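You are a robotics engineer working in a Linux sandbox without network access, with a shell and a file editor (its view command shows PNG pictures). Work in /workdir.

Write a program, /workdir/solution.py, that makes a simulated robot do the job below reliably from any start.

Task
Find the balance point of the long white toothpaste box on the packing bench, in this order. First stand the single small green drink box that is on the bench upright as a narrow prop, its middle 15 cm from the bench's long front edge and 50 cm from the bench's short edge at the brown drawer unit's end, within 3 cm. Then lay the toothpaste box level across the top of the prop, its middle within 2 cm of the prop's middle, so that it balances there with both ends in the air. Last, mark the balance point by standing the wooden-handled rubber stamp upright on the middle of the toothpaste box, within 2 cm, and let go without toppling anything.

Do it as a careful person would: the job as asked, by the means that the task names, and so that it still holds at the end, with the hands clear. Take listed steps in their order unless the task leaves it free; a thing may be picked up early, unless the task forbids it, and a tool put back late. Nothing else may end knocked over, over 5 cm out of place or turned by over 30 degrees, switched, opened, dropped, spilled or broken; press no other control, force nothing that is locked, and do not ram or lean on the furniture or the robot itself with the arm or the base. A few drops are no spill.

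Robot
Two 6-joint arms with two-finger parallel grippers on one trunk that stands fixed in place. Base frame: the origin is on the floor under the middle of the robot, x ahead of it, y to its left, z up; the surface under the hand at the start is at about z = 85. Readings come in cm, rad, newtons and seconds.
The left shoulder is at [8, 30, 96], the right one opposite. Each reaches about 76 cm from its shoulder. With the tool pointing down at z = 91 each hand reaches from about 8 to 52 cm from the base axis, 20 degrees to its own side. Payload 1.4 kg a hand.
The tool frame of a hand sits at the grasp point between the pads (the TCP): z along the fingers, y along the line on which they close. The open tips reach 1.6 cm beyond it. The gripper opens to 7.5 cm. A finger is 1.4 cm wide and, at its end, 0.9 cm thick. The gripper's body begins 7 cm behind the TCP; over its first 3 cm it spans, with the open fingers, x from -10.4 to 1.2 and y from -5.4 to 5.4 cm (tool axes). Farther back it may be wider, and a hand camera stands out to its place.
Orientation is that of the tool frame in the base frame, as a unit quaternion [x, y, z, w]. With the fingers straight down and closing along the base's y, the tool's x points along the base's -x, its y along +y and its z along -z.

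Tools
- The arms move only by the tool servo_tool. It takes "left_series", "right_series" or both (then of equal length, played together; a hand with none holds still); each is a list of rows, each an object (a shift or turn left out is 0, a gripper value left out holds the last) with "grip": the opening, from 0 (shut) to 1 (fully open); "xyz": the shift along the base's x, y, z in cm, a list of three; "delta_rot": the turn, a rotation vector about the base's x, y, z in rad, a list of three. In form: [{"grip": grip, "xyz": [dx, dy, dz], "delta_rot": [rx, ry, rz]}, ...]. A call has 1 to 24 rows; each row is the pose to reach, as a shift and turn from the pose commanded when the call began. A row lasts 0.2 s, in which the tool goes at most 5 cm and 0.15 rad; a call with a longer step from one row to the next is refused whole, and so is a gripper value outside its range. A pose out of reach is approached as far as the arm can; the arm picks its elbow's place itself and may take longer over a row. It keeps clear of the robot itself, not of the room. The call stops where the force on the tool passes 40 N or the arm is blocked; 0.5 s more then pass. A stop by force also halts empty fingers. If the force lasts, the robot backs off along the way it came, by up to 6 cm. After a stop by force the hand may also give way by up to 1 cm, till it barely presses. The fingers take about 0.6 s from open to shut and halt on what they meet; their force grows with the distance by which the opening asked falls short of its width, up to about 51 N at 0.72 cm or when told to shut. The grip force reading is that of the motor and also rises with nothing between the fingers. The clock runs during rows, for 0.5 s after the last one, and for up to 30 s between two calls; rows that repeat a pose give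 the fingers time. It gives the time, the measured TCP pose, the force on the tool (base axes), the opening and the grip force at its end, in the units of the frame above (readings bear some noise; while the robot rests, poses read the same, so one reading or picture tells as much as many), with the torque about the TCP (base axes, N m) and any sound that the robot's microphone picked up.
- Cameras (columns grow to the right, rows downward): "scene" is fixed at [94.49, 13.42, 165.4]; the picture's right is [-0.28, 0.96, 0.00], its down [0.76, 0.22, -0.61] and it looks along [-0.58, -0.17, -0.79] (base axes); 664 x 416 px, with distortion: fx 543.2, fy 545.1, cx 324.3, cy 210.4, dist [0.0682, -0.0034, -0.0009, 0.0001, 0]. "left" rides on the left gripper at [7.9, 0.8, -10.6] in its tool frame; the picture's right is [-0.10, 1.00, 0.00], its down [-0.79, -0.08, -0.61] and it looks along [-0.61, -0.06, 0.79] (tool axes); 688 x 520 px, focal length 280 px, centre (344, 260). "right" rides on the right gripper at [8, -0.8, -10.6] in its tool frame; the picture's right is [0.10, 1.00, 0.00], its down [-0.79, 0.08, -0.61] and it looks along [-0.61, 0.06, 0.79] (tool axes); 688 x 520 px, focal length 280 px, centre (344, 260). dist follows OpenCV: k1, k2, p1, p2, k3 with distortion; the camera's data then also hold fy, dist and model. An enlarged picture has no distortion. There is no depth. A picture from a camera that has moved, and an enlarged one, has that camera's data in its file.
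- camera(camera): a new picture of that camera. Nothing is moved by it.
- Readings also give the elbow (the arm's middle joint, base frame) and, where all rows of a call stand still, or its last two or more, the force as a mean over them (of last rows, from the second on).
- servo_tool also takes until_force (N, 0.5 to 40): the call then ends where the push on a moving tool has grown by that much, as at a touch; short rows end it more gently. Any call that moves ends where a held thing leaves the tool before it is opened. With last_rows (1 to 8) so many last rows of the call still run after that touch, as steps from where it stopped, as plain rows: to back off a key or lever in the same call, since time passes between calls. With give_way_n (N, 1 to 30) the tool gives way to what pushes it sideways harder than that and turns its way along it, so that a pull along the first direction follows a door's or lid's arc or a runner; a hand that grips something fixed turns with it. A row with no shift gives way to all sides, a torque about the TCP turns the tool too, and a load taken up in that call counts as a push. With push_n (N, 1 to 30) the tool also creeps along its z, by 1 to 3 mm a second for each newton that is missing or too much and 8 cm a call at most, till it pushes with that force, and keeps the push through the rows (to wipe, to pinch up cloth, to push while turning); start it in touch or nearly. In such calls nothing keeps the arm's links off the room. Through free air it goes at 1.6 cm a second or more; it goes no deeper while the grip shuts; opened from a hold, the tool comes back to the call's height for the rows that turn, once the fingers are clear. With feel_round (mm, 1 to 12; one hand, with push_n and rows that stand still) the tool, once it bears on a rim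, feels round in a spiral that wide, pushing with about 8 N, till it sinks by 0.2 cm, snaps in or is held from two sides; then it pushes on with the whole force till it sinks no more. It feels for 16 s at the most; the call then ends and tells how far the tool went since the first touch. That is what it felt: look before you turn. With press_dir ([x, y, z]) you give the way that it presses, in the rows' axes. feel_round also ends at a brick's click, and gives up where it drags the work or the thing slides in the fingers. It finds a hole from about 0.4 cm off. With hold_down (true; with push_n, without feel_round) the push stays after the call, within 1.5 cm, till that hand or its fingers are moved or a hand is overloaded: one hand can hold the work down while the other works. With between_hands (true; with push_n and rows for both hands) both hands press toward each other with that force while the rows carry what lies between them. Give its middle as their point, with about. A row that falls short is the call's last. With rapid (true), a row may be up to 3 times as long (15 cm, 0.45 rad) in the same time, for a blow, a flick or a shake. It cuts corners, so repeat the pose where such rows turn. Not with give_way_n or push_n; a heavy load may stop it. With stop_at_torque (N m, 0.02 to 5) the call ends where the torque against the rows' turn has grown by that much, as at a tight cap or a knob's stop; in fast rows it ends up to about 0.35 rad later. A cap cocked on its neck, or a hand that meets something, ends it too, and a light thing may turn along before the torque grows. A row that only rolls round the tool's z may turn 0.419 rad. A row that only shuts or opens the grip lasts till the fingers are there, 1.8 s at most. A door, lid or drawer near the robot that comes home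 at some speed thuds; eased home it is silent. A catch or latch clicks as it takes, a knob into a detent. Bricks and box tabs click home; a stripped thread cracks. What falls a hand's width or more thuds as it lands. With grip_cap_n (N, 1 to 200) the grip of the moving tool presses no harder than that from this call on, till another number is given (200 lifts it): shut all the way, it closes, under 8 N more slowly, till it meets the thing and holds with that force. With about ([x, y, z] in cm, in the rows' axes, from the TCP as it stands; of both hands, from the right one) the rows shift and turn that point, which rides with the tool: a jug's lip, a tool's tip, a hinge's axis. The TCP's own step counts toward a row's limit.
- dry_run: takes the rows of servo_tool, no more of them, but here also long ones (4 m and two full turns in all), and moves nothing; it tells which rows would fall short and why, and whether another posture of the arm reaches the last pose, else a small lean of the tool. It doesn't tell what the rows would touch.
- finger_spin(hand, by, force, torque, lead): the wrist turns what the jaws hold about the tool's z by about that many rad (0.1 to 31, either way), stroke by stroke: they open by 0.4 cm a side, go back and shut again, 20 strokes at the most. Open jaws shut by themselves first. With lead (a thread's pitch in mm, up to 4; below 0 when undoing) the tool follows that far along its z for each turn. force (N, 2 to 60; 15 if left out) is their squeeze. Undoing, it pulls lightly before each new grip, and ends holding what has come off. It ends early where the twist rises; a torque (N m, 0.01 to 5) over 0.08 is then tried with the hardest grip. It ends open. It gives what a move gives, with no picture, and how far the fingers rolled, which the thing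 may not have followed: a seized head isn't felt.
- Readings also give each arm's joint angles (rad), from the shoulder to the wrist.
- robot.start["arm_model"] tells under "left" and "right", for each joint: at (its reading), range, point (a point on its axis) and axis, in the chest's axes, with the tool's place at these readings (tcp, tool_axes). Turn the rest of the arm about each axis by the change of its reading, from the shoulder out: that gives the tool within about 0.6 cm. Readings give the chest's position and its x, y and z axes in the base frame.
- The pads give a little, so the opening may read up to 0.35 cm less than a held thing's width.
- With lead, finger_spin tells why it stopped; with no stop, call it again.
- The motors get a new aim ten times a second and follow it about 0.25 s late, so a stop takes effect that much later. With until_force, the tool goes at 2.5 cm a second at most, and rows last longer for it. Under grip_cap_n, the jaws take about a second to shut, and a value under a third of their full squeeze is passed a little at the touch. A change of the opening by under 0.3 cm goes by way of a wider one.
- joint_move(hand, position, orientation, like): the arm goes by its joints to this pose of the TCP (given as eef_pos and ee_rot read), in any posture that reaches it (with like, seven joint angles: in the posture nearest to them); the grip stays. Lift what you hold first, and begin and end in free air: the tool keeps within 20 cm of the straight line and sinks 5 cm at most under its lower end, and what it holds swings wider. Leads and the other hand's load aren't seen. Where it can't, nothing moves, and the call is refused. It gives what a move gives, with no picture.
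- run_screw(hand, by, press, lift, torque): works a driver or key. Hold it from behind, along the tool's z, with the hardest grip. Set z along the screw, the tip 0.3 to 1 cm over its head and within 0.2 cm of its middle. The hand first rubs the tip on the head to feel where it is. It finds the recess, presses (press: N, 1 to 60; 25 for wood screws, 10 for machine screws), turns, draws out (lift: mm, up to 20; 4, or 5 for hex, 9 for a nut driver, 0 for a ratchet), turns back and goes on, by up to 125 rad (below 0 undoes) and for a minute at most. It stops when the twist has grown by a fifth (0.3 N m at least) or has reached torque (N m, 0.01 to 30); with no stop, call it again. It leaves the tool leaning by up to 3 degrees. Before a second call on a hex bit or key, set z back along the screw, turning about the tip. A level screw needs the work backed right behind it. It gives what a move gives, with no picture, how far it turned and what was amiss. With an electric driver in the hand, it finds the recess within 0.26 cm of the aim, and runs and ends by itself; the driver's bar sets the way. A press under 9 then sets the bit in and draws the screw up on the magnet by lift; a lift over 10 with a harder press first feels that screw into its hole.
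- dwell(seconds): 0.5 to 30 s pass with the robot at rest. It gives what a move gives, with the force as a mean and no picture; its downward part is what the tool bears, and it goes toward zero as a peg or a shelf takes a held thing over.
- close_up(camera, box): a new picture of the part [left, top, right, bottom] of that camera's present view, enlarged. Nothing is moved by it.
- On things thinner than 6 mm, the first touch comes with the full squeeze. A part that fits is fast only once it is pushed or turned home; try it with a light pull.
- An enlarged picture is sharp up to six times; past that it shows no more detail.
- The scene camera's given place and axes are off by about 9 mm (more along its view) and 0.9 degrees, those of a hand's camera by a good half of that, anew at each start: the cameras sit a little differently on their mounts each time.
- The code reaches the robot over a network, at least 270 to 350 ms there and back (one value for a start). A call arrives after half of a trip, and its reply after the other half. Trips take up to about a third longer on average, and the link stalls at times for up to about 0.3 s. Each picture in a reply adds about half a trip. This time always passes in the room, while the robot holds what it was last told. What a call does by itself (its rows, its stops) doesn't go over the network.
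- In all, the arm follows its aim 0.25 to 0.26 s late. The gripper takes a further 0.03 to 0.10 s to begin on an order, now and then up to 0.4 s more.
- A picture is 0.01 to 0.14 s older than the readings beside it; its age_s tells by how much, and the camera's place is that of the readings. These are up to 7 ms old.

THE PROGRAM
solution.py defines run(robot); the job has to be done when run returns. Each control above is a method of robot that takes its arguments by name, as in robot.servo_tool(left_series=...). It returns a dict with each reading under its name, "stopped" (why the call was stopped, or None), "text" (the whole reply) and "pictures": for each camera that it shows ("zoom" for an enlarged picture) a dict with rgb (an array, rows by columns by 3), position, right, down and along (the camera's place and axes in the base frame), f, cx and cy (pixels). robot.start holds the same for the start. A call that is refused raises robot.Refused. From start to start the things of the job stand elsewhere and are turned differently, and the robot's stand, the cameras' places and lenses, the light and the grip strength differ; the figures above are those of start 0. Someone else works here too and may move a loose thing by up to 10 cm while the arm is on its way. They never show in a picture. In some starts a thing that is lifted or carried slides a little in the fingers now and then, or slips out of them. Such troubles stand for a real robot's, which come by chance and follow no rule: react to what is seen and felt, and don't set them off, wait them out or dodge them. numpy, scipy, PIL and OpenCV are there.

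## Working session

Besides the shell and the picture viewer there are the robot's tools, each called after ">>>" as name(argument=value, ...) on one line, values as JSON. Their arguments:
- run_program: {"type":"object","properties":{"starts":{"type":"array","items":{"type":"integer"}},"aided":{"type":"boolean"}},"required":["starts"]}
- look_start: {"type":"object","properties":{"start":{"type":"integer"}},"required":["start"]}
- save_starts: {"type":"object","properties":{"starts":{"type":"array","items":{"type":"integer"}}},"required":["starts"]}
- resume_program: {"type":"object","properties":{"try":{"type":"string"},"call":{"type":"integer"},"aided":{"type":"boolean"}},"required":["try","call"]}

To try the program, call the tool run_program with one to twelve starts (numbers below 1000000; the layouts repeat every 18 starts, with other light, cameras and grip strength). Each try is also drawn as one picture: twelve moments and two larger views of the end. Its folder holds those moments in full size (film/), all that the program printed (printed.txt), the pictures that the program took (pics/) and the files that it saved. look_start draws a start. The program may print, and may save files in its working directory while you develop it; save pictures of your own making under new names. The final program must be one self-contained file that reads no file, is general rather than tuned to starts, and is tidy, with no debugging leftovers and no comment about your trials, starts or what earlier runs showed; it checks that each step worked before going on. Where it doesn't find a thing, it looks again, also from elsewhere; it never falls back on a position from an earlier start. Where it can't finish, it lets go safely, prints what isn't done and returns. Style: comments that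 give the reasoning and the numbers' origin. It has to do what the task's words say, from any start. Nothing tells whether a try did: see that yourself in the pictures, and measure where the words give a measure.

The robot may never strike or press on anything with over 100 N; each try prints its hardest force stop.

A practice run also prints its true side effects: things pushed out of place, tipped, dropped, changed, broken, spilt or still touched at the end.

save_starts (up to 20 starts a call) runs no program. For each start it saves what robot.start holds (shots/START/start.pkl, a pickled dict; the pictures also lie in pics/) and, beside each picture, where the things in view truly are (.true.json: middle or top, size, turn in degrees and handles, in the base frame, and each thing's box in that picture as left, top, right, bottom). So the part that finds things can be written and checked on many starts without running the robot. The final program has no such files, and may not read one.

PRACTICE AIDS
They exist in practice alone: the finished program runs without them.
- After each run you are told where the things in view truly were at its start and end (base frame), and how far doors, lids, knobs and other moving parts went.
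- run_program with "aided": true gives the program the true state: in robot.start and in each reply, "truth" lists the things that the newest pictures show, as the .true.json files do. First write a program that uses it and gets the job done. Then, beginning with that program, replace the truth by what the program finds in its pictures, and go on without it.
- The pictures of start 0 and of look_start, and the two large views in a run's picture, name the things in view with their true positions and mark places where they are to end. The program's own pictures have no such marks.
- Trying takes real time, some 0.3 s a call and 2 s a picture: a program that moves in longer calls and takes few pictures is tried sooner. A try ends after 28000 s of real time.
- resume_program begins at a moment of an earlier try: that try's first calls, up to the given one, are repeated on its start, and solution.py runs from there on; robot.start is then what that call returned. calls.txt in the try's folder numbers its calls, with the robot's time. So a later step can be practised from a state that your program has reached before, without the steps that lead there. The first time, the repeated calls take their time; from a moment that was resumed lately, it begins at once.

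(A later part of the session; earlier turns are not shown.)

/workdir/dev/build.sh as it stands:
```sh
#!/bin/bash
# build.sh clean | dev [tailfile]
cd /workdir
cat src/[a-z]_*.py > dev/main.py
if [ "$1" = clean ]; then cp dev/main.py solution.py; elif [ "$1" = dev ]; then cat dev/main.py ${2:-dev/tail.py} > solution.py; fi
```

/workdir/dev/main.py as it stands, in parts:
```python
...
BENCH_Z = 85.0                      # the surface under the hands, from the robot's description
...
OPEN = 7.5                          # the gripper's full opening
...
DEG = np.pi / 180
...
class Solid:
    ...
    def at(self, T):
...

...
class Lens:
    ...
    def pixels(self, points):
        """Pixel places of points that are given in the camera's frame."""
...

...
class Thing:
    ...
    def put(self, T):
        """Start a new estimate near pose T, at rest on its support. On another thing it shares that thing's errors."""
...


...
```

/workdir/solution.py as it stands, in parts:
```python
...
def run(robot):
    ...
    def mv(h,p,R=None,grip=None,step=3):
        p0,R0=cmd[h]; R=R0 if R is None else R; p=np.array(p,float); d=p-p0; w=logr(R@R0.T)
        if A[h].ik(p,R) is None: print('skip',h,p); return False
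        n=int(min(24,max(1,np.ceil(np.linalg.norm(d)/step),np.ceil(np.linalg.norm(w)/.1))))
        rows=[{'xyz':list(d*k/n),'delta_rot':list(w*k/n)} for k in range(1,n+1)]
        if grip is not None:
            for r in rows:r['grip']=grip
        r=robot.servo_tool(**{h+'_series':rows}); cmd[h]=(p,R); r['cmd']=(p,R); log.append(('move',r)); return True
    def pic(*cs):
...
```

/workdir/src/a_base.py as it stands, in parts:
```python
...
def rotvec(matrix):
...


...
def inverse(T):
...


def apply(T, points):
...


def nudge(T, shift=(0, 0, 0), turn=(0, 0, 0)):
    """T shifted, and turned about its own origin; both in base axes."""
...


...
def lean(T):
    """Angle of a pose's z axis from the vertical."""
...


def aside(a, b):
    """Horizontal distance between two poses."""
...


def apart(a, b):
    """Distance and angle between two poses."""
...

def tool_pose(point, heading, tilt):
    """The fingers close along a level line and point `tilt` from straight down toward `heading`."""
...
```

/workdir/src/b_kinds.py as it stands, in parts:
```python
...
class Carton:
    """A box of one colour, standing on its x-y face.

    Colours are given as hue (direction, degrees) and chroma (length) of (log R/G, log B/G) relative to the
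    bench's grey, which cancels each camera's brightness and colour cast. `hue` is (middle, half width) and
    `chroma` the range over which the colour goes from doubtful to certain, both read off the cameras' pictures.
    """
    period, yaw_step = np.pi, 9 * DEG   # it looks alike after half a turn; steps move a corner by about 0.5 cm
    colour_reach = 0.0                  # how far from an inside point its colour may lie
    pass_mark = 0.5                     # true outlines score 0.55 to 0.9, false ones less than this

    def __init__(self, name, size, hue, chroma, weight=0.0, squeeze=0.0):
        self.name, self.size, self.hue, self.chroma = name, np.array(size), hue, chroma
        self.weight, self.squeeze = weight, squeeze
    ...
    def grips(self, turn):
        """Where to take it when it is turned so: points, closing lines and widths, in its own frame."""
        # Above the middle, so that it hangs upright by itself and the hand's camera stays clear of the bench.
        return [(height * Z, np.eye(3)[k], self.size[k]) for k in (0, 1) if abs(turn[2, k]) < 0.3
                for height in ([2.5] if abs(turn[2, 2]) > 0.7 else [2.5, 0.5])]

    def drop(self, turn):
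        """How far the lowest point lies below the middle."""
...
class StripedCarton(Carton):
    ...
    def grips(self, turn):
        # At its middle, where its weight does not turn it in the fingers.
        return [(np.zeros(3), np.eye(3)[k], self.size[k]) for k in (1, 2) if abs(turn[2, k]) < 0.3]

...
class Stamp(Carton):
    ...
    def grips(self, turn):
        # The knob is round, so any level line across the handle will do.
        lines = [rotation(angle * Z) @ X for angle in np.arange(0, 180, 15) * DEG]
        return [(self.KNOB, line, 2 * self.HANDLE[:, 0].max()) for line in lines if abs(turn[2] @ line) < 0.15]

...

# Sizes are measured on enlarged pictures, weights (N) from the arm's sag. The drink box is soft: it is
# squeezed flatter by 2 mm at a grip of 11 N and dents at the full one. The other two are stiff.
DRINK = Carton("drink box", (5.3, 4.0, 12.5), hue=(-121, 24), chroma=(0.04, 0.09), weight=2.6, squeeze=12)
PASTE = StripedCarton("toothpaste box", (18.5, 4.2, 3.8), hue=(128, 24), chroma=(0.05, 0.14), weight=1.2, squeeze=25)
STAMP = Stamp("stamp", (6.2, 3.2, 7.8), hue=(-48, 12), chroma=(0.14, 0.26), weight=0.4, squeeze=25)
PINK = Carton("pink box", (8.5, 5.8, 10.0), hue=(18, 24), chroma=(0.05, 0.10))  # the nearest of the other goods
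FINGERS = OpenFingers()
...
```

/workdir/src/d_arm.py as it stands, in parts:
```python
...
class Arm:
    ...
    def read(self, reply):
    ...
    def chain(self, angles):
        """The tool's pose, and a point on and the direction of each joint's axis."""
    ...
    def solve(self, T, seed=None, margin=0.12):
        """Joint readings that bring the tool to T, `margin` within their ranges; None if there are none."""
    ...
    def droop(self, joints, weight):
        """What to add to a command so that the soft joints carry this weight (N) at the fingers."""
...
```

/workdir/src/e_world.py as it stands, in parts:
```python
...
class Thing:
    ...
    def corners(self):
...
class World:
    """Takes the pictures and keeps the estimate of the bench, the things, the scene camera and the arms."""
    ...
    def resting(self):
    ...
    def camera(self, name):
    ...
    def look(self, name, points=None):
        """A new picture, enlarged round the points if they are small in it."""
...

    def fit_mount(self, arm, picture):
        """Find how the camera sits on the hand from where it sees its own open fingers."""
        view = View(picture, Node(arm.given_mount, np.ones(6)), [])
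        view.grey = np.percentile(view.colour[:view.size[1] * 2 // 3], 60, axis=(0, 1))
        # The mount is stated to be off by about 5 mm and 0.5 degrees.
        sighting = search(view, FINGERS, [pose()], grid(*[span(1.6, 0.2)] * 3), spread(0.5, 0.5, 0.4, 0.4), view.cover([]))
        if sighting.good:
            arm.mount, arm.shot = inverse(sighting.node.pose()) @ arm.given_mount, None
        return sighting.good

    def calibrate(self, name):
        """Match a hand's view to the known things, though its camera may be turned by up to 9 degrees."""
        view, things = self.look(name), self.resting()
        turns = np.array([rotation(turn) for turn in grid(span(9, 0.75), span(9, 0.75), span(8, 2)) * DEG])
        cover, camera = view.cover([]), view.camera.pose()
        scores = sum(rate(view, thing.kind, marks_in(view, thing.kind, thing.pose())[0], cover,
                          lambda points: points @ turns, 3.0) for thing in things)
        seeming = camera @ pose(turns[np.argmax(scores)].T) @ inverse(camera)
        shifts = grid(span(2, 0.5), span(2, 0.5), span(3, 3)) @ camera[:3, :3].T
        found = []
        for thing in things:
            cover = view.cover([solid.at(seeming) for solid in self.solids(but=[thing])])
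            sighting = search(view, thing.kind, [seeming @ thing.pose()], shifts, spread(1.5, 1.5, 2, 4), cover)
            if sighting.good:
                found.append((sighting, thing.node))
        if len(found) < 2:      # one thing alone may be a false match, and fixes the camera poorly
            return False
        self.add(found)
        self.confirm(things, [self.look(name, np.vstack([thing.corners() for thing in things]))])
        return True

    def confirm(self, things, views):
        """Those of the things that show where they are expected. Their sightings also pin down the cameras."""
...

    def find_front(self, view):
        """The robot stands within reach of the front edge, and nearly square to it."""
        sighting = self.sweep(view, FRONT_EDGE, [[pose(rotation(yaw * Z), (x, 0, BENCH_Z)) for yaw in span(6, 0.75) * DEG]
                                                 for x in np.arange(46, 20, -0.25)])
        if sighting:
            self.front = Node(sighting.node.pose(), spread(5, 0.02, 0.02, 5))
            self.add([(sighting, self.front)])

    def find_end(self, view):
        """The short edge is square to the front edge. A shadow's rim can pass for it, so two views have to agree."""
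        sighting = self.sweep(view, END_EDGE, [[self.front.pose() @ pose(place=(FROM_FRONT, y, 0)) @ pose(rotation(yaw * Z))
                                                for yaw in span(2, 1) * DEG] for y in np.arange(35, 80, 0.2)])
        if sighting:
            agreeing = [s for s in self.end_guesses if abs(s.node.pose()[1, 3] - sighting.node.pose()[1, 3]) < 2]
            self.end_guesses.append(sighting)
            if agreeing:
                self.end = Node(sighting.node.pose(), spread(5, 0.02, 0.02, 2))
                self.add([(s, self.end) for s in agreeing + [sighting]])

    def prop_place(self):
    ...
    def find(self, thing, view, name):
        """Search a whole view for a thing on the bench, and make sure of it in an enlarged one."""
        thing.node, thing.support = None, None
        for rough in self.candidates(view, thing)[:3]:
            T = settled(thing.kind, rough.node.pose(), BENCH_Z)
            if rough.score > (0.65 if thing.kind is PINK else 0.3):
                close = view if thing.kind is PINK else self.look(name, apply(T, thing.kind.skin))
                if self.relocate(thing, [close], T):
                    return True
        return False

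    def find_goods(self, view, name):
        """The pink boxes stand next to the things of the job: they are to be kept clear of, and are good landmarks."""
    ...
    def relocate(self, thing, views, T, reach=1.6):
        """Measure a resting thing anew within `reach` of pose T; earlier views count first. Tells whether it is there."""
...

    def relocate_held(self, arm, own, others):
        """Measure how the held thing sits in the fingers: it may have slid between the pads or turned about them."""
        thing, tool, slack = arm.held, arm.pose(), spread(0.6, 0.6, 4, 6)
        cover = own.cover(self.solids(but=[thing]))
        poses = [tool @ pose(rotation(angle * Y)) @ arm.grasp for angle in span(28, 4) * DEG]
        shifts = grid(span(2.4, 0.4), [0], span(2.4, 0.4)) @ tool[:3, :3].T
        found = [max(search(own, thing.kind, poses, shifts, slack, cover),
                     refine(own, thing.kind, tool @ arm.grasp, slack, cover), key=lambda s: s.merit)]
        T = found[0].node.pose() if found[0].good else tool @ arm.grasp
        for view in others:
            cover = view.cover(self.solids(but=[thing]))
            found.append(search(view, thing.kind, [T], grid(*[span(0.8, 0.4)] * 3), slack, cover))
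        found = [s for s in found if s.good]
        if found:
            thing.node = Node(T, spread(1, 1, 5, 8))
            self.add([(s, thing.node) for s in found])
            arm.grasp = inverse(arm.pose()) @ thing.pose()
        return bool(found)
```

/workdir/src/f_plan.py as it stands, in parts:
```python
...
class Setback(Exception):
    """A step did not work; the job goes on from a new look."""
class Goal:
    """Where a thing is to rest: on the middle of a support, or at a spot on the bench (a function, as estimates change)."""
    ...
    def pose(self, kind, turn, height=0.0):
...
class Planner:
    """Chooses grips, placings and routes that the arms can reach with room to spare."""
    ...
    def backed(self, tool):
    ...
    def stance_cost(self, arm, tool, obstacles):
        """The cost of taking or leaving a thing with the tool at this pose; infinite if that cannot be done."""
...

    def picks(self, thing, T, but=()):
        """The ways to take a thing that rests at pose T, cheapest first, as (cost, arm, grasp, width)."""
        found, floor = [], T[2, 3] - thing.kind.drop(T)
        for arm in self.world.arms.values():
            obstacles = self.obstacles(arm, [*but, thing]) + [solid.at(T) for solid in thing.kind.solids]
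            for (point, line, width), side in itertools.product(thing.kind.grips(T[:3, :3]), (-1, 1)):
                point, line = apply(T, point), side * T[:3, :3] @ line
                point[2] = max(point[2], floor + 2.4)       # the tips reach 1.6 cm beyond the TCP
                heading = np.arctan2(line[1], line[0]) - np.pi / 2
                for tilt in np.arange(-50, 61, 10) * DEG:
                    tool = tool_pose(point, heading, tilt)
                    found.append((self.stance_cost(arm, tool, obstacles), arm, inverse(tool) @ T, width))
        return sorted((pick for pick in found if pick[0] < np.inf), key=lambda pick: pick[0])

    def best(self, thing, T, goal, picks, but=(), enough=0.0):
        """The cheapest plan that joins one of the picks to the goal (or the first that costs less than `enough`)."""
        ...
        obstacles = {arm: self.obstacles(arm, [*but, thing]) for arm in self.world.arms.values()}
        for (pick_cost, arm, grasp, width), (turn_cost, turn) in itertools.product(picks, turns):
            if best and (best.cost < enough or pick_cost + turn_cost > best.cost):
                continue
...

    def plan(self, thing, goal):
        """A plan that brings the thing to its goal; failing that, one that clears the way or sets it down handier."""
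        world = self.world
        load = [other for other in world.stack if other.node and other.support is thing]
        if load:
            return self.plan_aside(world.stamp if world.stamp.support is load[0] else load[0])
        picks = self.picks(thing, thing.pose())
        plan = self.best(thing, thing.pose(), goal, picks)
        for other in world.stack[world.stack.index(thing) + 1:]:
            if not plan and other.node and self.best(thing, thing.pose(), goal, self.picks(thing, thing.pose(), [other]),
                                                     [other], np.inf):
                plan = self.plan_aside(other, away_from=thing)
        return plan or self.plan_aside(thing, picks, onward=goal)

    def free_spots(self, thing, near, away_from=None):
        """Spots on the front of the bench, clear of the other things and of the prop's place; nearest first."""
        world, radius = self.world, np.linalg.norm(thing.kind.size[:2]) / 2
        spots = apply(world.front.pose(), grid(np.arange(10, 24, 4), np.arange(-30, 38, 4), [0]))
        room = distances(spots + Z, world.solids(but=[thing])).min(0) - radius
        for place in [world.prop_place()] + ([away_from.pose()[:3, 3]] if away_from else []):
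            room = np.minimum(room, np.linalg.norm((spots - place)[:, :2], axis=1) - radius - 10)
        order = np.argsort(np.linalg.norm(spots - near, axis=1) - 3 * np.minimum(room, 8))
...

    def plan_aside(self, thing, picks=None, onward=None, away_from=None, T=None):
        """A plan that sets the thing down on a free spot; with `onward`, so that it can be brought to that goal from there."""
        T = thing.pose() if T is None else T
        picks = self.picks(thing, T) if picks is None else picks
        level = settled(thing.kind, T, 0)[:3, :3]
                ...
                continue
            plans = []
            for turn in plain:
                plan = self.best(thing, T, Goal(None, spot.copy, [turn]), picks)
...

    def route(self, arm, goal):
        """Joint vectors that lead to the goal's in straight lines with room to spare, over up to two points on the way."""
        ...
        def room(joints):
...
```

```bash
cd /workdir && python3 - <<'E'
p='src/b_kinds.py'; s=open(p).read()
s=s.replace('''points, closing lines and widths, in its own frame."""''','''points and closing lines in its own frame, widths and costs."""''')
s=s.replace('''        return [(height * Z, np.eye(3)[k], self.size[k]) for k in (0, 1) if abs(turn[2, k]) < 0.3
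''','''        # Across its narrow side, the open fingers have the more room.
        return [(height * Z, np.eye(3)[k], self.size[k], 1.0 - k) for k in (0, 1) if abs(turn[2, k]) < 0.3
''')
s=s.replace('''        # At its middle, where its weight does not turn it in the fingers.
        return [(np.zeros(3), np.eye(3)[k], self.size[k]) for k in (1, 2) if abs(turn[2, k]) < 0.3]''','''        # Best at its middle, where its weight does not turn it in the fingers.
        return [(x * X, np.eye(3)[k], self.size[k], abs(x)) for k in (1, 2) if abs(turn[2, k]) < 0.3 for x in (0, -2, 2)]''')
s=s.replace("2 * self.HANDLE[:, 0].max()) for line","2 * self.HANDLE[:, 0].max(), 0.0) for line")
open(p,'w').write(s)
p='src/f_plan.py'; s=open(p).read()
old=s[s.index('    def picks(self'):s.index('    def best(self')]
new='''    def picks(self, thing, T, but=(), also=()):
        """The ways to take a thing that rests at pose T, as (cost, arm, grasp, width); `also` are further obstacles."""
        floor = T[2, 3] - thing.kind.drop(T)
        for arm in self.world.arms.values():
            obstacles = self.obstacles(arm, [*but, thing]) + [solid.at(T) for solid in thing.kind.solids] + list(also)
            across = 0.08 * max(0, -arm.side * T[1, 3])     # an arm that reaches across passes over the other things
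            for (point, line, width, cost), side in itertools.product(thing.kind.grips(T[:3, :3]), (-1, 1)):
                point, line = apply(T, point), side * T[:3, :3] @ line
                point[2] = max(point[2], floor + 2.4)       # the tips reach 1.6 cm beyond the TCP
                heading = np.arctan2(line[1], line[0]) - np.pi / 2
                for tilt in np.array([40, 50, 30, 35, 45, 55, 20, 10, 0, -10, -20, -30, -40, -50]) * DEG:
                    tool = tool_pose(point, heading, tilt)
                    total = cost + across + self.stance_cost(arm, tool, obstacles)
                    if total < np.inf:
                        yield total, arm, inverse(tool) @ T, width

'''
s=s.replace(old,new)
s=s.replace('''        for (pick_cost, arm, grasp, width), (turn_cost, turn) in itertools.product(picks, turns):
''','''        picks = sorted(picks, key=lambda pick: pick[0])
        for (pick_cost, arm, grasp, width), (turn_cost, turn) in itertools.product(picks, turns):
''')
old=s[s.index('    def plan(self, thing, goal):'):s.index('    def free_spots')]
new='''    def plan(self, thing, goal):
        """A plan that brings the thing to its goal; failing that, one that clears the way or sets it down handier."""
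        world, T = self.world, thing.pose()
        stack = [other for other in world.resting() if other in world.stack]
        bare = [other for other in stack if not any(load.support is other for load in stack)]
        if thing not in bare:
            return self.plan_aside(next(other for other in bare if other.support))
        picks = list(self.picks(thing, T))
        plan = self.best(thing, T, goal, picks)
        if plan:    # a thing that is needed later must not be shut in by this one
            placed = [solid.at(goal.pose(thing.kind, plan.turn)) for solid in thing.kind.solids]
            for later in stack[stack.index(thing) + 1:]:
                if not any(self.picks(later, later.pose(), [thing], placed)):
                    return self.plan_aside(later) or plan
            return plan
        in_the_way = (other for other in bare[::-1] if other not in (thing, goal.support)
                      and self.best(thing, T, goal, self.picks(thing, T, [other]), [other], np.inf))
        return (picks and self.plan_aside(thing, picks, onward=goal)
                or next(filter(None, (self.plan_aside(other, away_from=thing) for other in in_the_way)), None))

'''
s=s.replace(old,new)
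s=s.replace("picks = self.picks(thing, T) if picks is None else picks","picks = picks or list(self.picks(thing, T))")
s=s.replace('''            plans = []
            for turn in plain:''','''            plans = []
            for turn in plain:''')
open(p,'w').write(s)
E
cat > src/g_job.py <<'E'

# ---------------------------------------------------------------------------------------- the job

class Job:
    ROUNDS = 14     # three steps, and room for repeating or undoing each of them a few times
    # Poses of the left hand (the right one's are their mirror images) as (TCP, heading, tilt). At home a hand is out of
    # the other's way and sees the prop's place from the side; the rest are for finding what is hidden from there.
    HOME = ((38, 34, 109), -38, 47)
    LOOKOUTS = [((42, 24, 110), -25, 35), ((36, 30, 108), 0, 30), ((34, 14, 108), -10, 30)]
    END_LOOKOUTS = [((40, 30, 107), 20, 25), ((44, 38, 106), 35, 25), ((36, 42, 108), 15, 25), ((42, 46, 107), 45, 30)]

    def __init__(self, robot):
        self.robot, self.world = robot, World(robot)
        self.planner, self.arms = Planner(self.world), list(self.world.arms.values())
        world = self.world
        # Each step with what is accepted of it: the task's 3, 2 and 2 cm, less the estimate's doubt.
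        self.steps = [(world.drink, Goal(spot=world.prop_place), 1.9), (world.paste, Goal(world.drink), 1.1),
                      (world.stamp, Goal(world.paste), 1.2)]
        self.unfitted, self.uncalibrated = list(self.arms), list(self.arms)

    # ---- moving

    def servo(self, arm, rows, **options):
        reply = self.robot.servo_tool(**{arm.hand + "_series": rows}, **options)
        for each in self.arms:
            each.read(reply)
        if arm.held and arm.opening < 1:    # the thinnest part of any of the things is 1.4 cm
            self.lose(arm)
        if reply["stopped"]:
            raise Setback(f"the {arm.hand} arm was stopped: {reply['stopped']}")

    def lose(self, arm):
        thing, arm.held, arm.borne = arm.held, None, 0.0
        thing.node = None
        raise Setback(f"the {thing.kind.name} slipped out of the fingers")

    def move(self, arm, goal, pace=2.5, weight=None):
        """Go by the difference from the readings to the goal's joints, in a straight line, at most `pace` cm a row.

        As only differences are commanded, what the command already allows for sag and friction is kept.
        """
        weight = arm.borne if weight is None else weight
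        start, end = arm.joints + arm.droop(arm.joints, arm.borne), goal + arm.droop(goal, weight)
        arm.borne = weight
        line = [arm.chain(joints)[0] for joints in np.linspace(start, end, 9)]
        length = 8 * max(max(np.multiply(apart(a, b), (1, 30))) for a, b in zip(line, line[1:]))
        # Easing in and out makes the fastest row 1.5 times the mean; a turn of 0.15 rad counts as 4.5 cm.
        shares = np.linspace(0, 1, int(1.5 * length / pace) + 2)
        poses = [arm.chain(start + share * share * (3 - 2 * share) * (end - start))[0] for share in shares]
        for first in range(0, len(poses) - 1, 24):
            origin = poses[first]
            self.servo(arm, [{"xyz": (T[:3, 3] - origin[:3, 3]).tolist(),
                              "delta_rot": rotvec(T[:3, :3] @ origin[:3, :3].T).tolist()} for T in poses[first + 1:first + 25]])

    def joints_for(self, arm, T):
        joints = arm.solve(T, arm.joints, 0.04)
        if joints is None:
            raise Setback(f"a pose is out of the {arm.hand} arm's reach")
        return joints

    def reach(self, arm, T, within=0.8, pace=1.5, weight=None):
        """A short straight move, repeated while the joints' friction leaves it more than `within` cm short."""
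        goal = self.joints_for(arm, T)
        for _ in range(4):
            self.move(arm, goal, pace, weight)
            if max(np.multiply(apart(arm.pose(), T), (1, 12))) < within:
                break

    def travel(self, arm, T):
        for joints in self.planner.route(arm, self.joints_for(arm, T)):
            self.reach(arm, arm.pose(joints), 1.2, 2.5 if arm.held else 3.5)

    def visit(self, arm, post):
        (x, y, z), heading, tilt = post
        T = tool_pose((x, arm.side * y, z), arm.side * heading * DEG, tilt * DEG)
        if max(np.multiply(apart(arm.pose(), T), (1, 30))) > 5:
            self.travel(arm, T)

    def go_home(self):
        for arm in sorted(self.arms, key=lambda arm: arm.side * arm.pose()[1, 3]):
            self.visit(arm, self.HOME)

    def open(self, arm):
        arm.held, arm.borne = None, 0.0
        self.servo(arm, [{"grip": 1.0}])

    # ---- looking

    def cameras(self, first=None):
        names = [arm.hand for arm in self.arms if arm not in self.uncalibrated] + ["scene"]
        return sorted(names, key=lambda name: first is None or name != first.hand)

    def views(self, points, first=None):
        return [self.world.look(name, points) for name in self.cameras(first)]

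    def missing(self):
        return [thing for thing in self.world.stack if not thing.node]

    def search(self, name):
        """Look for whatever is not known yet with one camera."""
        world = self.world
        view = world.look(name)
        if not world.front:
            world.find_front(view)
        for thing in self.missing():
            world.find(thing, view, name)
        world.find_goods(view, name)

    def ready_camera(self, arm):
        """Measure a hand camera's mount and pose if that is still to be done. Tells whether it can be relied on."""
        if arm in self.unfitted and self.world.fit_mount(arm, self.robot.camera(camera=arm.hand)["pictures"][arm.hand]):
            self.unfitted.remove(arm)
        if arm in self.uncalibrated and len(self.world.resting()) > 1 and self.world.calibrate(arm.hand):
            self.uncalibrated.remove(arm)
        return arm not in self.uncalibrated

    def survey(self):
        """With the hands at home, look for all that is unknown; then from ever other places, till nothing is."""
        world = self.world
        for post, arm in itertools.product([self.HOME] + self.LOOKOUTS, self.arms):
            if world.front and not self.missing() and not self.uncalibrated:
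                break
            self.visit(arm, post)
            if self.missing() or not world.front:
                self.search("scene")
            if self.ready_camera(arm):
                self.search(arm.hand)
            self.visit(arm, self.HOME)
        if not world.front or self.missing() or self.uncalibrated:
            raise Setback("not found: " + ", ".join([thing.kind.name for thing in self.missing()]
                                                    + ["the bench's front edge"] * (not world.front)
                                                    + ["landmarks for a hand's camera"] * bool(self.uncalibrated)))
        left = world.arms["left"]
        for post in self.END_LOOKOUTS:
            if not world.end:
                self.visit(left, post)
                view = world.look("left")
                world.confirm(world.resting(), [view])
                world.find_end(view)
        self.visit(left, self.HOME)
        if not world.end:
            raise Setback("not found: the bench's short edge")

    def check(self, thing, views):
        """Is a resting thing still about where it was? If not, its place and that of all on top of it are forgotten."""
        world = self.world
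        if thing.node and not (world.confirm([thing], views) or world.relocate(thing, views, thing.pose(), 2.8)):
            thing.node = None
        for above in world.stack:
            if above.support and not above.support.node:
                above.node, above.support = None, None
        return bool(thing.node)

    def review(self):
        """See from where the hands are now whether all is where it is thought to be, and search for what is not."""
        world = self.world
        things = world.resting()
        if things:
            views = self.views(np.vstack([thing.corners() for thing in things if thing in world.stack] or [things[0].corners()]))
            seen = world.confirm(things, views)
            for thing in world.stack:
                if thing in world.resting() and thing not in seen:
                    self.check(thing, self.views(thing.corners()))
        for name in self.cameras()[::-1]:
            if self.missing():
                self.search(name)

    def watch(self, arm, goal):
        """Measure the held thing, and in the same pictures what it is to be put on."""
        world, thing = self.world, arm.held
        points = apply(arm.pose() @ arm.grasp, thing.kind.skin)
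        views = self.views(np.vstack([points, goal.support.corners() if goal.support else goal.point()]), arm)
        if goal.support and not self.check(goal.support, views):
            raise Setback(f"the {goal.support and thing.kind.name} has nothing to be put on")
        world.confirm([other for other in world.resting() if other is not goal.support], views)
        if not world.relocate_held(arm, views[0], views[1:]):
            raise Setback(f"the {thing.kind.name} is not seen in the fingers")

    # ---- taking and placing

    def pick(self, plan):
        world, arm, thing = self.world, plan.arm, plan.thing
        planned = thing.pose()

        def tool():
            return thing.pose() @ inverse(plan.grasp)

        def look_again():
            if not world.relocate(thing, self.views(thing.corners(), arm), thing.pose()):
                thing.node = None
            if not thing.node or max(np.multiply(apart(thing.pose(), planned), (1, 6))) > 2.5:
                raise Setback(f"the {thing.kind.name} is not where it was")

        # The thing may be moved meanwhile: look from above all things, from before it, and from round it.
        high = self.planner.backed(tool())
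        high[2, 3] = max(high[2, 3] + 3, BENCH_Z + 17)
        if arm.solve(high) is not None:
            self.travel(arm, high)
            look_again()
        self.travel(arm, self.planner.backed(tool()))
        look_again()
        self.reach(arm, self.planner.backed(tool()), 0.4)
        self.reach(arm, nudge(tool(), 0.7 * Z), 0.4)
        for _ in range(3):
            look_again()
            # Off the line between the pads, one finger would push it before the other closes.
            miss = (inverse(arm.pose()) @ tool())[:3, 3]
            if abs(miss[1]) < 0.3 and np.linalg.norm(miss) < 0.55:
                break
            self.reach(arm, tool(), 0.25)
        self.servo(arm, [{"grip": 0.0}], grip_cap_n=thing.kind.squeeze)
        if not -1.2 < arm.opening - plan.width < 0.6:
            self.open(arm)
            self.reach(arm, self.planner.backed(arm.pose()))
            raise Setback(f"the fingers did not close on the {thing.kind.name}")
        arm.held, arm.grasp, thing.support = thing, inverse(arm.pose()) @ thing.pose(), None
        self.reach(arm, nudge(arm.pose(), Planner.LIFT * Z), weight=thing.kind.weight)

    def line_up(self, arm, goal, turn, height):
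        """Bring the held thing squarely over its goal, as the cameras see it."""
        kind = arm.held.kind
        for _ in range(4):
            T, aim = arm.pose() @ arm.grasp, goal.pose(kind, turn, height)
            if aside(T, aim) < 0.35 and abs(T[2, 3] - aim[2, 3]) < 0.5 and lean(T @ inverse(aim)) < 2 * DEG:
                return
            self.reach(arm, aim @ inverse(arm.grasp), 0.25)
            self.watch(arm, goal)
        T, aim = arm.pose() @ arm.grasp, goal.pose(kind, turn, height)
        if aside(T, aim) > 0.8 or lean(T @ inverse(aim)) > 5 * DEG:
            raise Setback(f"the {kind.name} would not line up with its place")

    def lower(self, arm, goal, turn):
        """Sink in small steps till the hand stalls. The force reading cannot tell a touch; the soft arm's lag can."""
        kind, pressed = arm.held.kind, 0.0
        for _ in range(10):
            aim, before = goal.pose(kind, turn) @ inverse(arm.grasp), arm.pose()[2, 3]
            gap = before - aim[2, 3]
            # The arm gives 1 to 2 N a cm, so this is a push of about 1 N; away from the goal, lag may be mere friction.
            if pressed > (0.45 if gap < 0.4 else 1.4):
                return
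            if gap < -1.2:
                break
            aim[2, 3] = before - 0.5
            self.move(arm, self.joints_for(arm, aim))
            pressed = max(0.0, pressed + arm.pose()[2, 3] - aim[2, 3])
        raise Setback(f"the {kind.name} met nothing to rest on")

    def place(self, arm, goal, turn):
        world, thing = self.world, arm.held
        self.travel(arm, goal.pose(thing.kind, turn, Planner.LIFT) @ inverse(arm.grasp))
        self.watch(arm, goal)
        self.line_up(arm, goal, turn, 2.5)
        self.line_up(arm, goal, turn, 1.0)
        for _ in range(3):
            self.lower(arm, goal, turn)
            # Let the support take most of the weight, or the arm would spring up while the fingers open.
            self.move(arm, arm.joints, weight=0.3 * arm.borne)
            self.watch(arm, goal)
            T, aim = thing.pose(), goal.pose(thing.kind, turn)
            if T[2, 3] - aim[2, 3] < 0.45 and aside(T, aim) < 0.9 and lean(T @ inverse(aim)) < 6 * DEG:
                break
            self.reach(arm, nudge(arm.pose(), 1.5 * Z), weight=thing.kind.weight)
            self.watch(arm, goal)
            self.line_up(arm, goal, turn, 1.0)
        else:
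            raise Setback(f"the {thing.kind.name} would not come to rest")
        thing.support = goal.support
        thing.put(T)
        self.open(arm)
        self.reach(arm, self.planner.backed(arm.pose()))

    def carry_out(self, plan):
        arm, thing = plan.arm, plan.thing
        self.pick(plan)
        self.world.relocate_held(arm, self.world.look(arm.hand), [])
        # It may sit otherwise in the fingers than planned.
        plan = self.planner.best(thing, arm.pose() @ arm.grasp, plan.goal, [(0, arm, arm.grasp, 0)]) or plan
        self.place(arm, plan.goal, plan.turn)

    def free_hand(self, arm):
        """Put down what the hand still holds after a setback, and leave the fingers open."""
        thing = arm.held
        if thing:
            self.reach(arm, nudge(arm.pose(), 2 * Z), weight=thing.kind.weight)
            self.review()
            self.world.relocate_held(arm, self.world.look(arm.hand), [])
            plan = self.planner.plan_aside(thing, [(0, arm, arm.grasp, 0)], T=arm.pose() @ arm.grasp)
            if not plan:
                raise Setback(f"no place to put the {thing.kind.name} down")
            self.place(arm, plan.goal, plan.turn)
        elif arm.opening < OPEN - 0.3:
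            self.open(arm)

    # ---- the whole

    def undone(self):
        """The steps from the first that does not hold."""
        for k, (thing, goal, tolerance) in enumerate(self.steps):
            if not (self.world.end and thing in self.world.resting() and thing.support is goal.support):
                return self.steps[k:]
            # What already bears a load is not undone for a difference that may be the estimate's own.
            tolerance += 0.5 * any(other.support is thing for other in self.world.stack)
            T = thing.pose()
            if np.linalg.norm((T[:3, 3] - goal.point())[:2]) > tolerance or (thing.kind is not PASTE and lean(T) > 10 * DEG):
                return self.steps[k:]
        return []

    def round(self):
        """Look, and take one step. Tells whether all holds with the hands at home."""
        for arm in self.arms:
            self.free_hand(arm)
        self.review()
        self.go_home()
        if not self.undone():
            self.review()
        self.survey()
        if not self.undone():
            return True
        thing, goal, _ = self.undone()[0]
        plan = self.planner.plan(thing, goal)
        if not plan:
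            raise Setback(f"no way found to move the {thing.kind.name}")
        self.carry_out(plan)
        return False

    def do(self):
        self.unfitted = [arm for arm in self.arms if not self.world.fit_mount(arm, self.robot.start["pictures"][arm.hand])]
        for arm in self.arms:   # the hands begin among the things: straight up first
            self.move(arm, self.joints_for(arm, nudge(arm.pose(), 9 * Z)))
        self.go_home()
        for _ in range(self.ROUNDS):
            try:
                if self.round():
                    return
            except (Setback, self.robot.Refused) as setback:
                print("Setback:", setback)


def run(robot):
    job = Job(robot)
    job.do()
    undone = [thing.kind.name for thing, _, _ in job.undone()]
    print("Not done: the placing of the " + ", the ".join(undone) if undone else "Done: prop, toothpaste box and stamp stand.")
E
cat > dev/tail.py <<'E'


# ======================= development harness (not part of the final program)
import pickle, time as _time, traceback, os, sys
np.set_printoptions(precision=2, suppress=True, linewidth=200)
_KEY = {'drink box': 'barley', 'toothpaste box': 'tooth', 'stamp': 'rubber', 'pink box': 'pink'}
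def _pack(r):
    r = dict(r); r['pictures'] = {k: dict(p, rgb=cv2.imencode('.png', p['rgb'])[1]) for k, p in (r.get('pictures') or {}).items()}
    return r
class Logged:
    def __init__(s, robot):
        s.r, s.start, s.Refused, s.n, s.truth, s.t = robot, robot.start, robot.Refused, 0, {}, 0
        s.f = open('log.pkl', 'wb') if not hasattr(robot, 'replay') else None
        s.note('start', {}, robot.start)
    def note(s, name, kw, r):
        if s.f: pickle.dump((name, kw, _pack(r)), s.f); s.f.flush()
        s.t = r.get('time', s.t) or s.t
        for t in r.get('truth') or []:
            s.truth[t['name']] = t
    def __getattr__(s, name):
        def call(**kw):
            r = getattr(s.r, name)(**kw); s.n += 1; s.note(name, kw, r)
            if name == 'servo_tool' and ('short' in r['text'] or 'sound' in r['text'].lower()): _p('   TEXT', [l for l in r['text'].split('\n') if 'short' in l or 'sound' in l.lower()])
            return r
        return call
_L = None; _OUT = None
def _p(*a):
    print('[%3d %3.0fs]' % (_L.n, _L.t), *a, file=_OUT, flush=True)
def _d(T): return '(%.1f %.1f %.1f y%.0f l%.1f)' % (*T[:3, 3], np.degrees(np.arctan2(T[1, 0], T[0, 0])), lean(T) / DEG)
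def _tr(thing):
    for n, t in _L.truth.items():
        if n.startswith(_KEY[thing.kind.name]) and thing.kind is not PINK and 'centre' in t:
            return ' true %s y%s t%s err %s' % (t['centre'], t.get('yaw'), t.get('tilt'), thing.pose()[:3, 3] - t['centre'])
    return ''
def _wrap(cls, name, after=None, before=None):
    old = getattr(cls, name)
    def new(self, *a, **k):
        if before: before(self, *a, **k)
        r = old(self, *a, **k)
        if after: after(self, r, *a, **k)
        return r
    setattr(cls, name, new)
_VIEWS = []
def _on_view(w, v, name, pic):
    _VIEWS.append([_L.n, name, v.rgb, v.centre, []])
def _on_add(w, r, pairs):
    for s, node in pairs:
        for e in _VIEWS[-8:]:
            if e[3] is s.lens.centre:
                e[4].append((s.lens.pixels(apply(inverse(s.lens.camera.pose()) @ node.pose(), s.points)), s.score, s.share))
    _flush(8)
def _flush(keep):
    while len(_VIEWS) > keep:
        n, name, rgb, _, ss = _VIEWS.pop(0); im = rgb.copy()
        for uv, sc, sh in ss:
            for q in uv: cv2.circle(im, (int(round(q[0])), int(round(q[1]))), 1, (0, 255, 255), -1)
            q = np.clip(uv.min(0), (0, 30), (600, 500)); cv2.putText(im, '%.2f/%.2f' % (sc, sh), (int(q[0]), int(q[1]) - 3), 0, .6, (255, 255, 0), 2)
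        cv2.putText(im, '%d %s' % (n, name), (3, 20), 0, .7, (255, 80, 80), 2)
        os.makedirs('ov', exist_ok=True); cv2.imwrite('ov/%03d.jpg' % n, im[..., ::-1])
def _ss(w, node): return ' '.join('%s%.2f' % (getattr(getattr(s.lens.camera, 'arm', None), 'hand', 's')[0], s.score) for s in w.sightings if s.node is node)
_wrap(World, 'view_of', _on_view); _wrap(World, 'add', _on_add)
_wrap(World, 'relocate', lambda w, r, t, *a, **k: _p('  relocate', t.kind.name, (_d(t.pose()) + ' ' + _ss(w, t.node) + _tr(t)) if r else 'FAILED'))
_wrap(World, 'relocate_held', lambda w, r, a, *x: _p('  held', (_d(a.held.pose()) + ' ' + _ss(w, a.held.node) + ' grasp %s' % a.grasp[:3, 3] + _tr(a.held)) if r else 'FAILED'))
_wrap(World, 'calibrate', lambda w, r, n: _p('  calibrate', n, r, w.arms[n].offsets.x / DEG, w.scene.x[:3], w.scene.x[3:] / DEG))
_wrap(World, 'fit_mount', lambda w, r, a, p: r or _p('  MOUNT FAILED', a.hand))
_wrap(World, 'find_end', lambda w, r, v: _p('  end', [round(float(s.node.pose()[1, 3]), 1) for s in w.end_guesses], w.end and w.prop_place()))
_wrap(World, 'find_front', lambda w, r, v: _p('  front', w.front and _d(w.front.pose())))
_wrap(Job, 'review', lambda j, r: _p('review', *[('\n        %s %s n%d%s' % (t.kind.name, _d(t.pose()), len(_ss(j.world, t.node).split()), _tr(t))) if t.node else '\n        %s MISSING' % t.kind.name for t in j.world.stack], j.world.end and j.world.prop_place()))
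_wrap(Job, 'pick', lambda j, r, p: _p('picked width %.2f' % p.arm.opening), lambda j, p: _p('PLAN', p.thing.kind.name, p.arm.hand, 'cost %.1f' % p.cost, 'tilt %.0f' % (180 - lean(p.thing.pose() @ inverse(p.grasp)) / DEG), 'to', p.goal.point()))
_wrap(Job, 'lower', lambda j, r, a, g, t: _p('  lowered gap %.2f' % ((a.pose() @ a.grasp)[2, 3] - g.pose(a.held.kind, t)[2, 3])))
_wrap(Job, 'line_up', lambda j, r, a, g, t, h: _p('  lined up', h, (a.pose() @ a.grasp)[:3, 3] - g.pose(a.held.kind, t)[:3, 3]))
_wrap(Job, 'reach', lambda j, r, a, T, *x, **k: _p('    reach', a.hand, _d(T), 'miss', a.pose()[:3, 3] - T[:3, 3], '%.1f deg' % (apart(a.pose(), T)[1] / DEG)))
_old_init = Setback.__init__
Setback.__init__ = lambda s, *a: (_old_init(s, *a), _p('SETBACK', *a))[0]
_run = run
def run(robot):
    global _L, _OUT
    _OUT = open('trace.txt', 'w'); _L = Logged(robot); t0 = _time.process_time()
    try: _run(_L)
    except Exception: _p(traceback.format_exc()); raise
    finally: _flush(0); print('calls', _L.n, 'cpu %.0f' % (_time.process_time() - t0))
E
dev/build.sh dev; export OMP_NUM_THREADS=1 OPENBLAS_NUM_THREADS=1; python3 dev/t_plan.py 15 16 17 3
```

```text
15 drink  right  c1.6 w4.0 (53 -4) h  43 t 40 -> (45 -1) h  43 t 40 [1, 1, 1] 6.1s 2.9s
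15 toothp left  ASIDE c9.1 w4.2 (48 12) h  40 t 20 -> (44 26) h -50 t 20 [1, 2, 1] 34.6s 2.4s
15 toothp left   c3.7 w4.2 (44 26) h -50 t 45 -> (45 -1) h  -5 t 45 [1, 2, 2] 6.8s 2.6s
15 stamp  right  c0.9 w3.0 (42 -9) h  81 t 55 -> (45 -1) h   6 t 55 [1, 3, 1] 6.5s 2.2s
16 drink  left   c2.7 w4.0 (60 -5) h -55 t 55 -> (45 9) h   5 t 55 [1, 1, 2] 1.3s 1.9s
16 toothp left  ASIDE c11.0 w4.2 (53 27) h  62 t 20 -> (46 34) h   2 t 20 [1, 1, 1] 11.9s 1.4s
16 toothp left   c2.5 w4.2 (44 34) h   2 t 35 -> (45 9) h   2 t 35 [1, 2, 1] 1.8s 2.4s
16 stamp  left   c0.5 w3.0 (37 -3) h  -5 t 55 -> (45 9) h -20 t 55 [2, 2, 1] 7.8s 2.2s
17 drink  right  c2.8 w5.3 (59 -19) h  15 t 55 -> (50 -1) h  30 t 55 [1, 2, 1] 2.9s 1.7s
17 toothp left   c6.9 w4.2 (55 15) h  50 t 35 -> (50 -1) h -40 t 35 [1, 3, 1] 3.1s 2.0s
17 stamp  right  c0.2 w3.0 (48 -13) h  58 t 55 -> (50 -1) h  43 t 55 [1, 2, 1] 4.2s 1.7s
 3 drink  right  c1.8 w4.0 (64 -9) h  52 t 55 -> (50 4) h  37 t 55 [1, 1, 1] 1.7s 1.6s
 3 toothp left   c3.3 w4.2 (57 20) h -69 t 45 -> (50 4) h   6 t 45 [1, 3, 2] 3.2s 2.0s
 3 stamp  right  c0.6 w3.0 (46 -22) h -29 t 55 -> (50 4) h  31 t 55 [1, 2, 1] 6.4s 2.6s
```

>>> run_program(starts=[0], aided=true)

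```text
start 0: the program ran to its end; ended at 254 s after 150 calls; force stops 0; side effects: tea brick tipped; toothpaste box is still touched; picture: runs/009_start0/film.png
truly, at the start (base frame, cm): barley tea drink box middle [61.1, -1.9, 91.2], turned -176.0 degrees; packing bench top [72.5, -26.0, 85.0], turned -90.0 degrees; toothpaste box middle [55.5, 14.1, 86.9], turned 4.0 degrees; rubber stamp middle [50.4, -16.7, 88.9], turned 60.0 degrees; scale power switch middle [63.9, -36.2, 87.2], turned to -9.0 degrees (shut -9.0, open 9.0); bench scale tare button middle [63.9, -47.5, 86.9], slid to -0.0 (shut 0.0, open 0.2); pink tampon box middle [70.5, 16.0, 90.0], turned -87.0 degrees; bench scale middle [72.5, -42.0, 85.9], turned -90.0 degrees; goods-in card middle [70.5, -60.5, 85.0], turned -87.0 degrees; pink tampon box middle [72.0, 0.0, 90.0], turned -99.0 degrees
truly, at the end (base frame, cm): barley tea drink box middle [43.8, 4.4, 87.1]; packing bench top [72.5, -26.0, 85.0], turned -90.0 degrees; toothpaste box middle [50.6, -0.1, 103.7], turned -38.0 degrees; rubber stamp middle [50.4, -16.7, 88.9], turned 60.0 degrees; pink tampon box middle [72.0, 0.0, 90.0], turned -99.0 degrees; pink tampon box middle [70.5, 16.0, 90.0], turned -87.0 degrees; scale power switch middle [63.9, -36.2, 87.2], turned to -9.0 degrees (shut -9.0, open 9.0); bench scale tare button middle [63.9, -47.5, 86.9], slid to -0.0 (shut 0.0, open 0.2); yellow pad pack middle [84.0, 14.0, 90.4], turned -95.0 degrees; blue liner pack middle [86.0, -4.0, 89.1], turned -86.0 degrees; bench scale middle [72.5, -42.0, 85.9], turned -90.0 degrees; yellow pad pack middle [79.0, 32.0, 90.4], turned -76.0 degrees
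truly, parts that move: scale power switch turns from -9 (shut) to 9 (open) degrees: -9 at the start, -9 to -9 on the way, -9 at the end; bench scale tare button slides from 0 (shut) to 2 (open) mm: -0 at the start, -0 to -0 on the way, -0 at the end; reader power switch turns from -9 (shut) to 9 (open) degrees: -9 at the start, -9 to -9 on the way, -9 at the end; reader clear key slides from 0 (shut) to 3 (open) mm: -0 at the start, -0 to -0 on the way, -0 at the end
Setback: the toothpaste box has nothing to be put on
Setback: no place to put the toothpaste box down
Setback: no place to put the toothpaste box down
Setback: no place to put the toothpaste box down
Setback: a pose is out of the left arm's reach
Setback: a pose is out of the left arm's reach
Setback: a pose is out of the left arm's reach
Setback: a pose is out of the left arm's reach
Setback: a pose is out of the left arm's reach
Setback: a pose is out of the left arm's reach
Setback: a pose is out of the left arm's reach
Setback: a pose is out of the left arm's reach
Setback: a pose is out of the left arm's reach
Not done: the placing of the drink box, the toothpaste box, the stamp
calls 150 cpu 93
```

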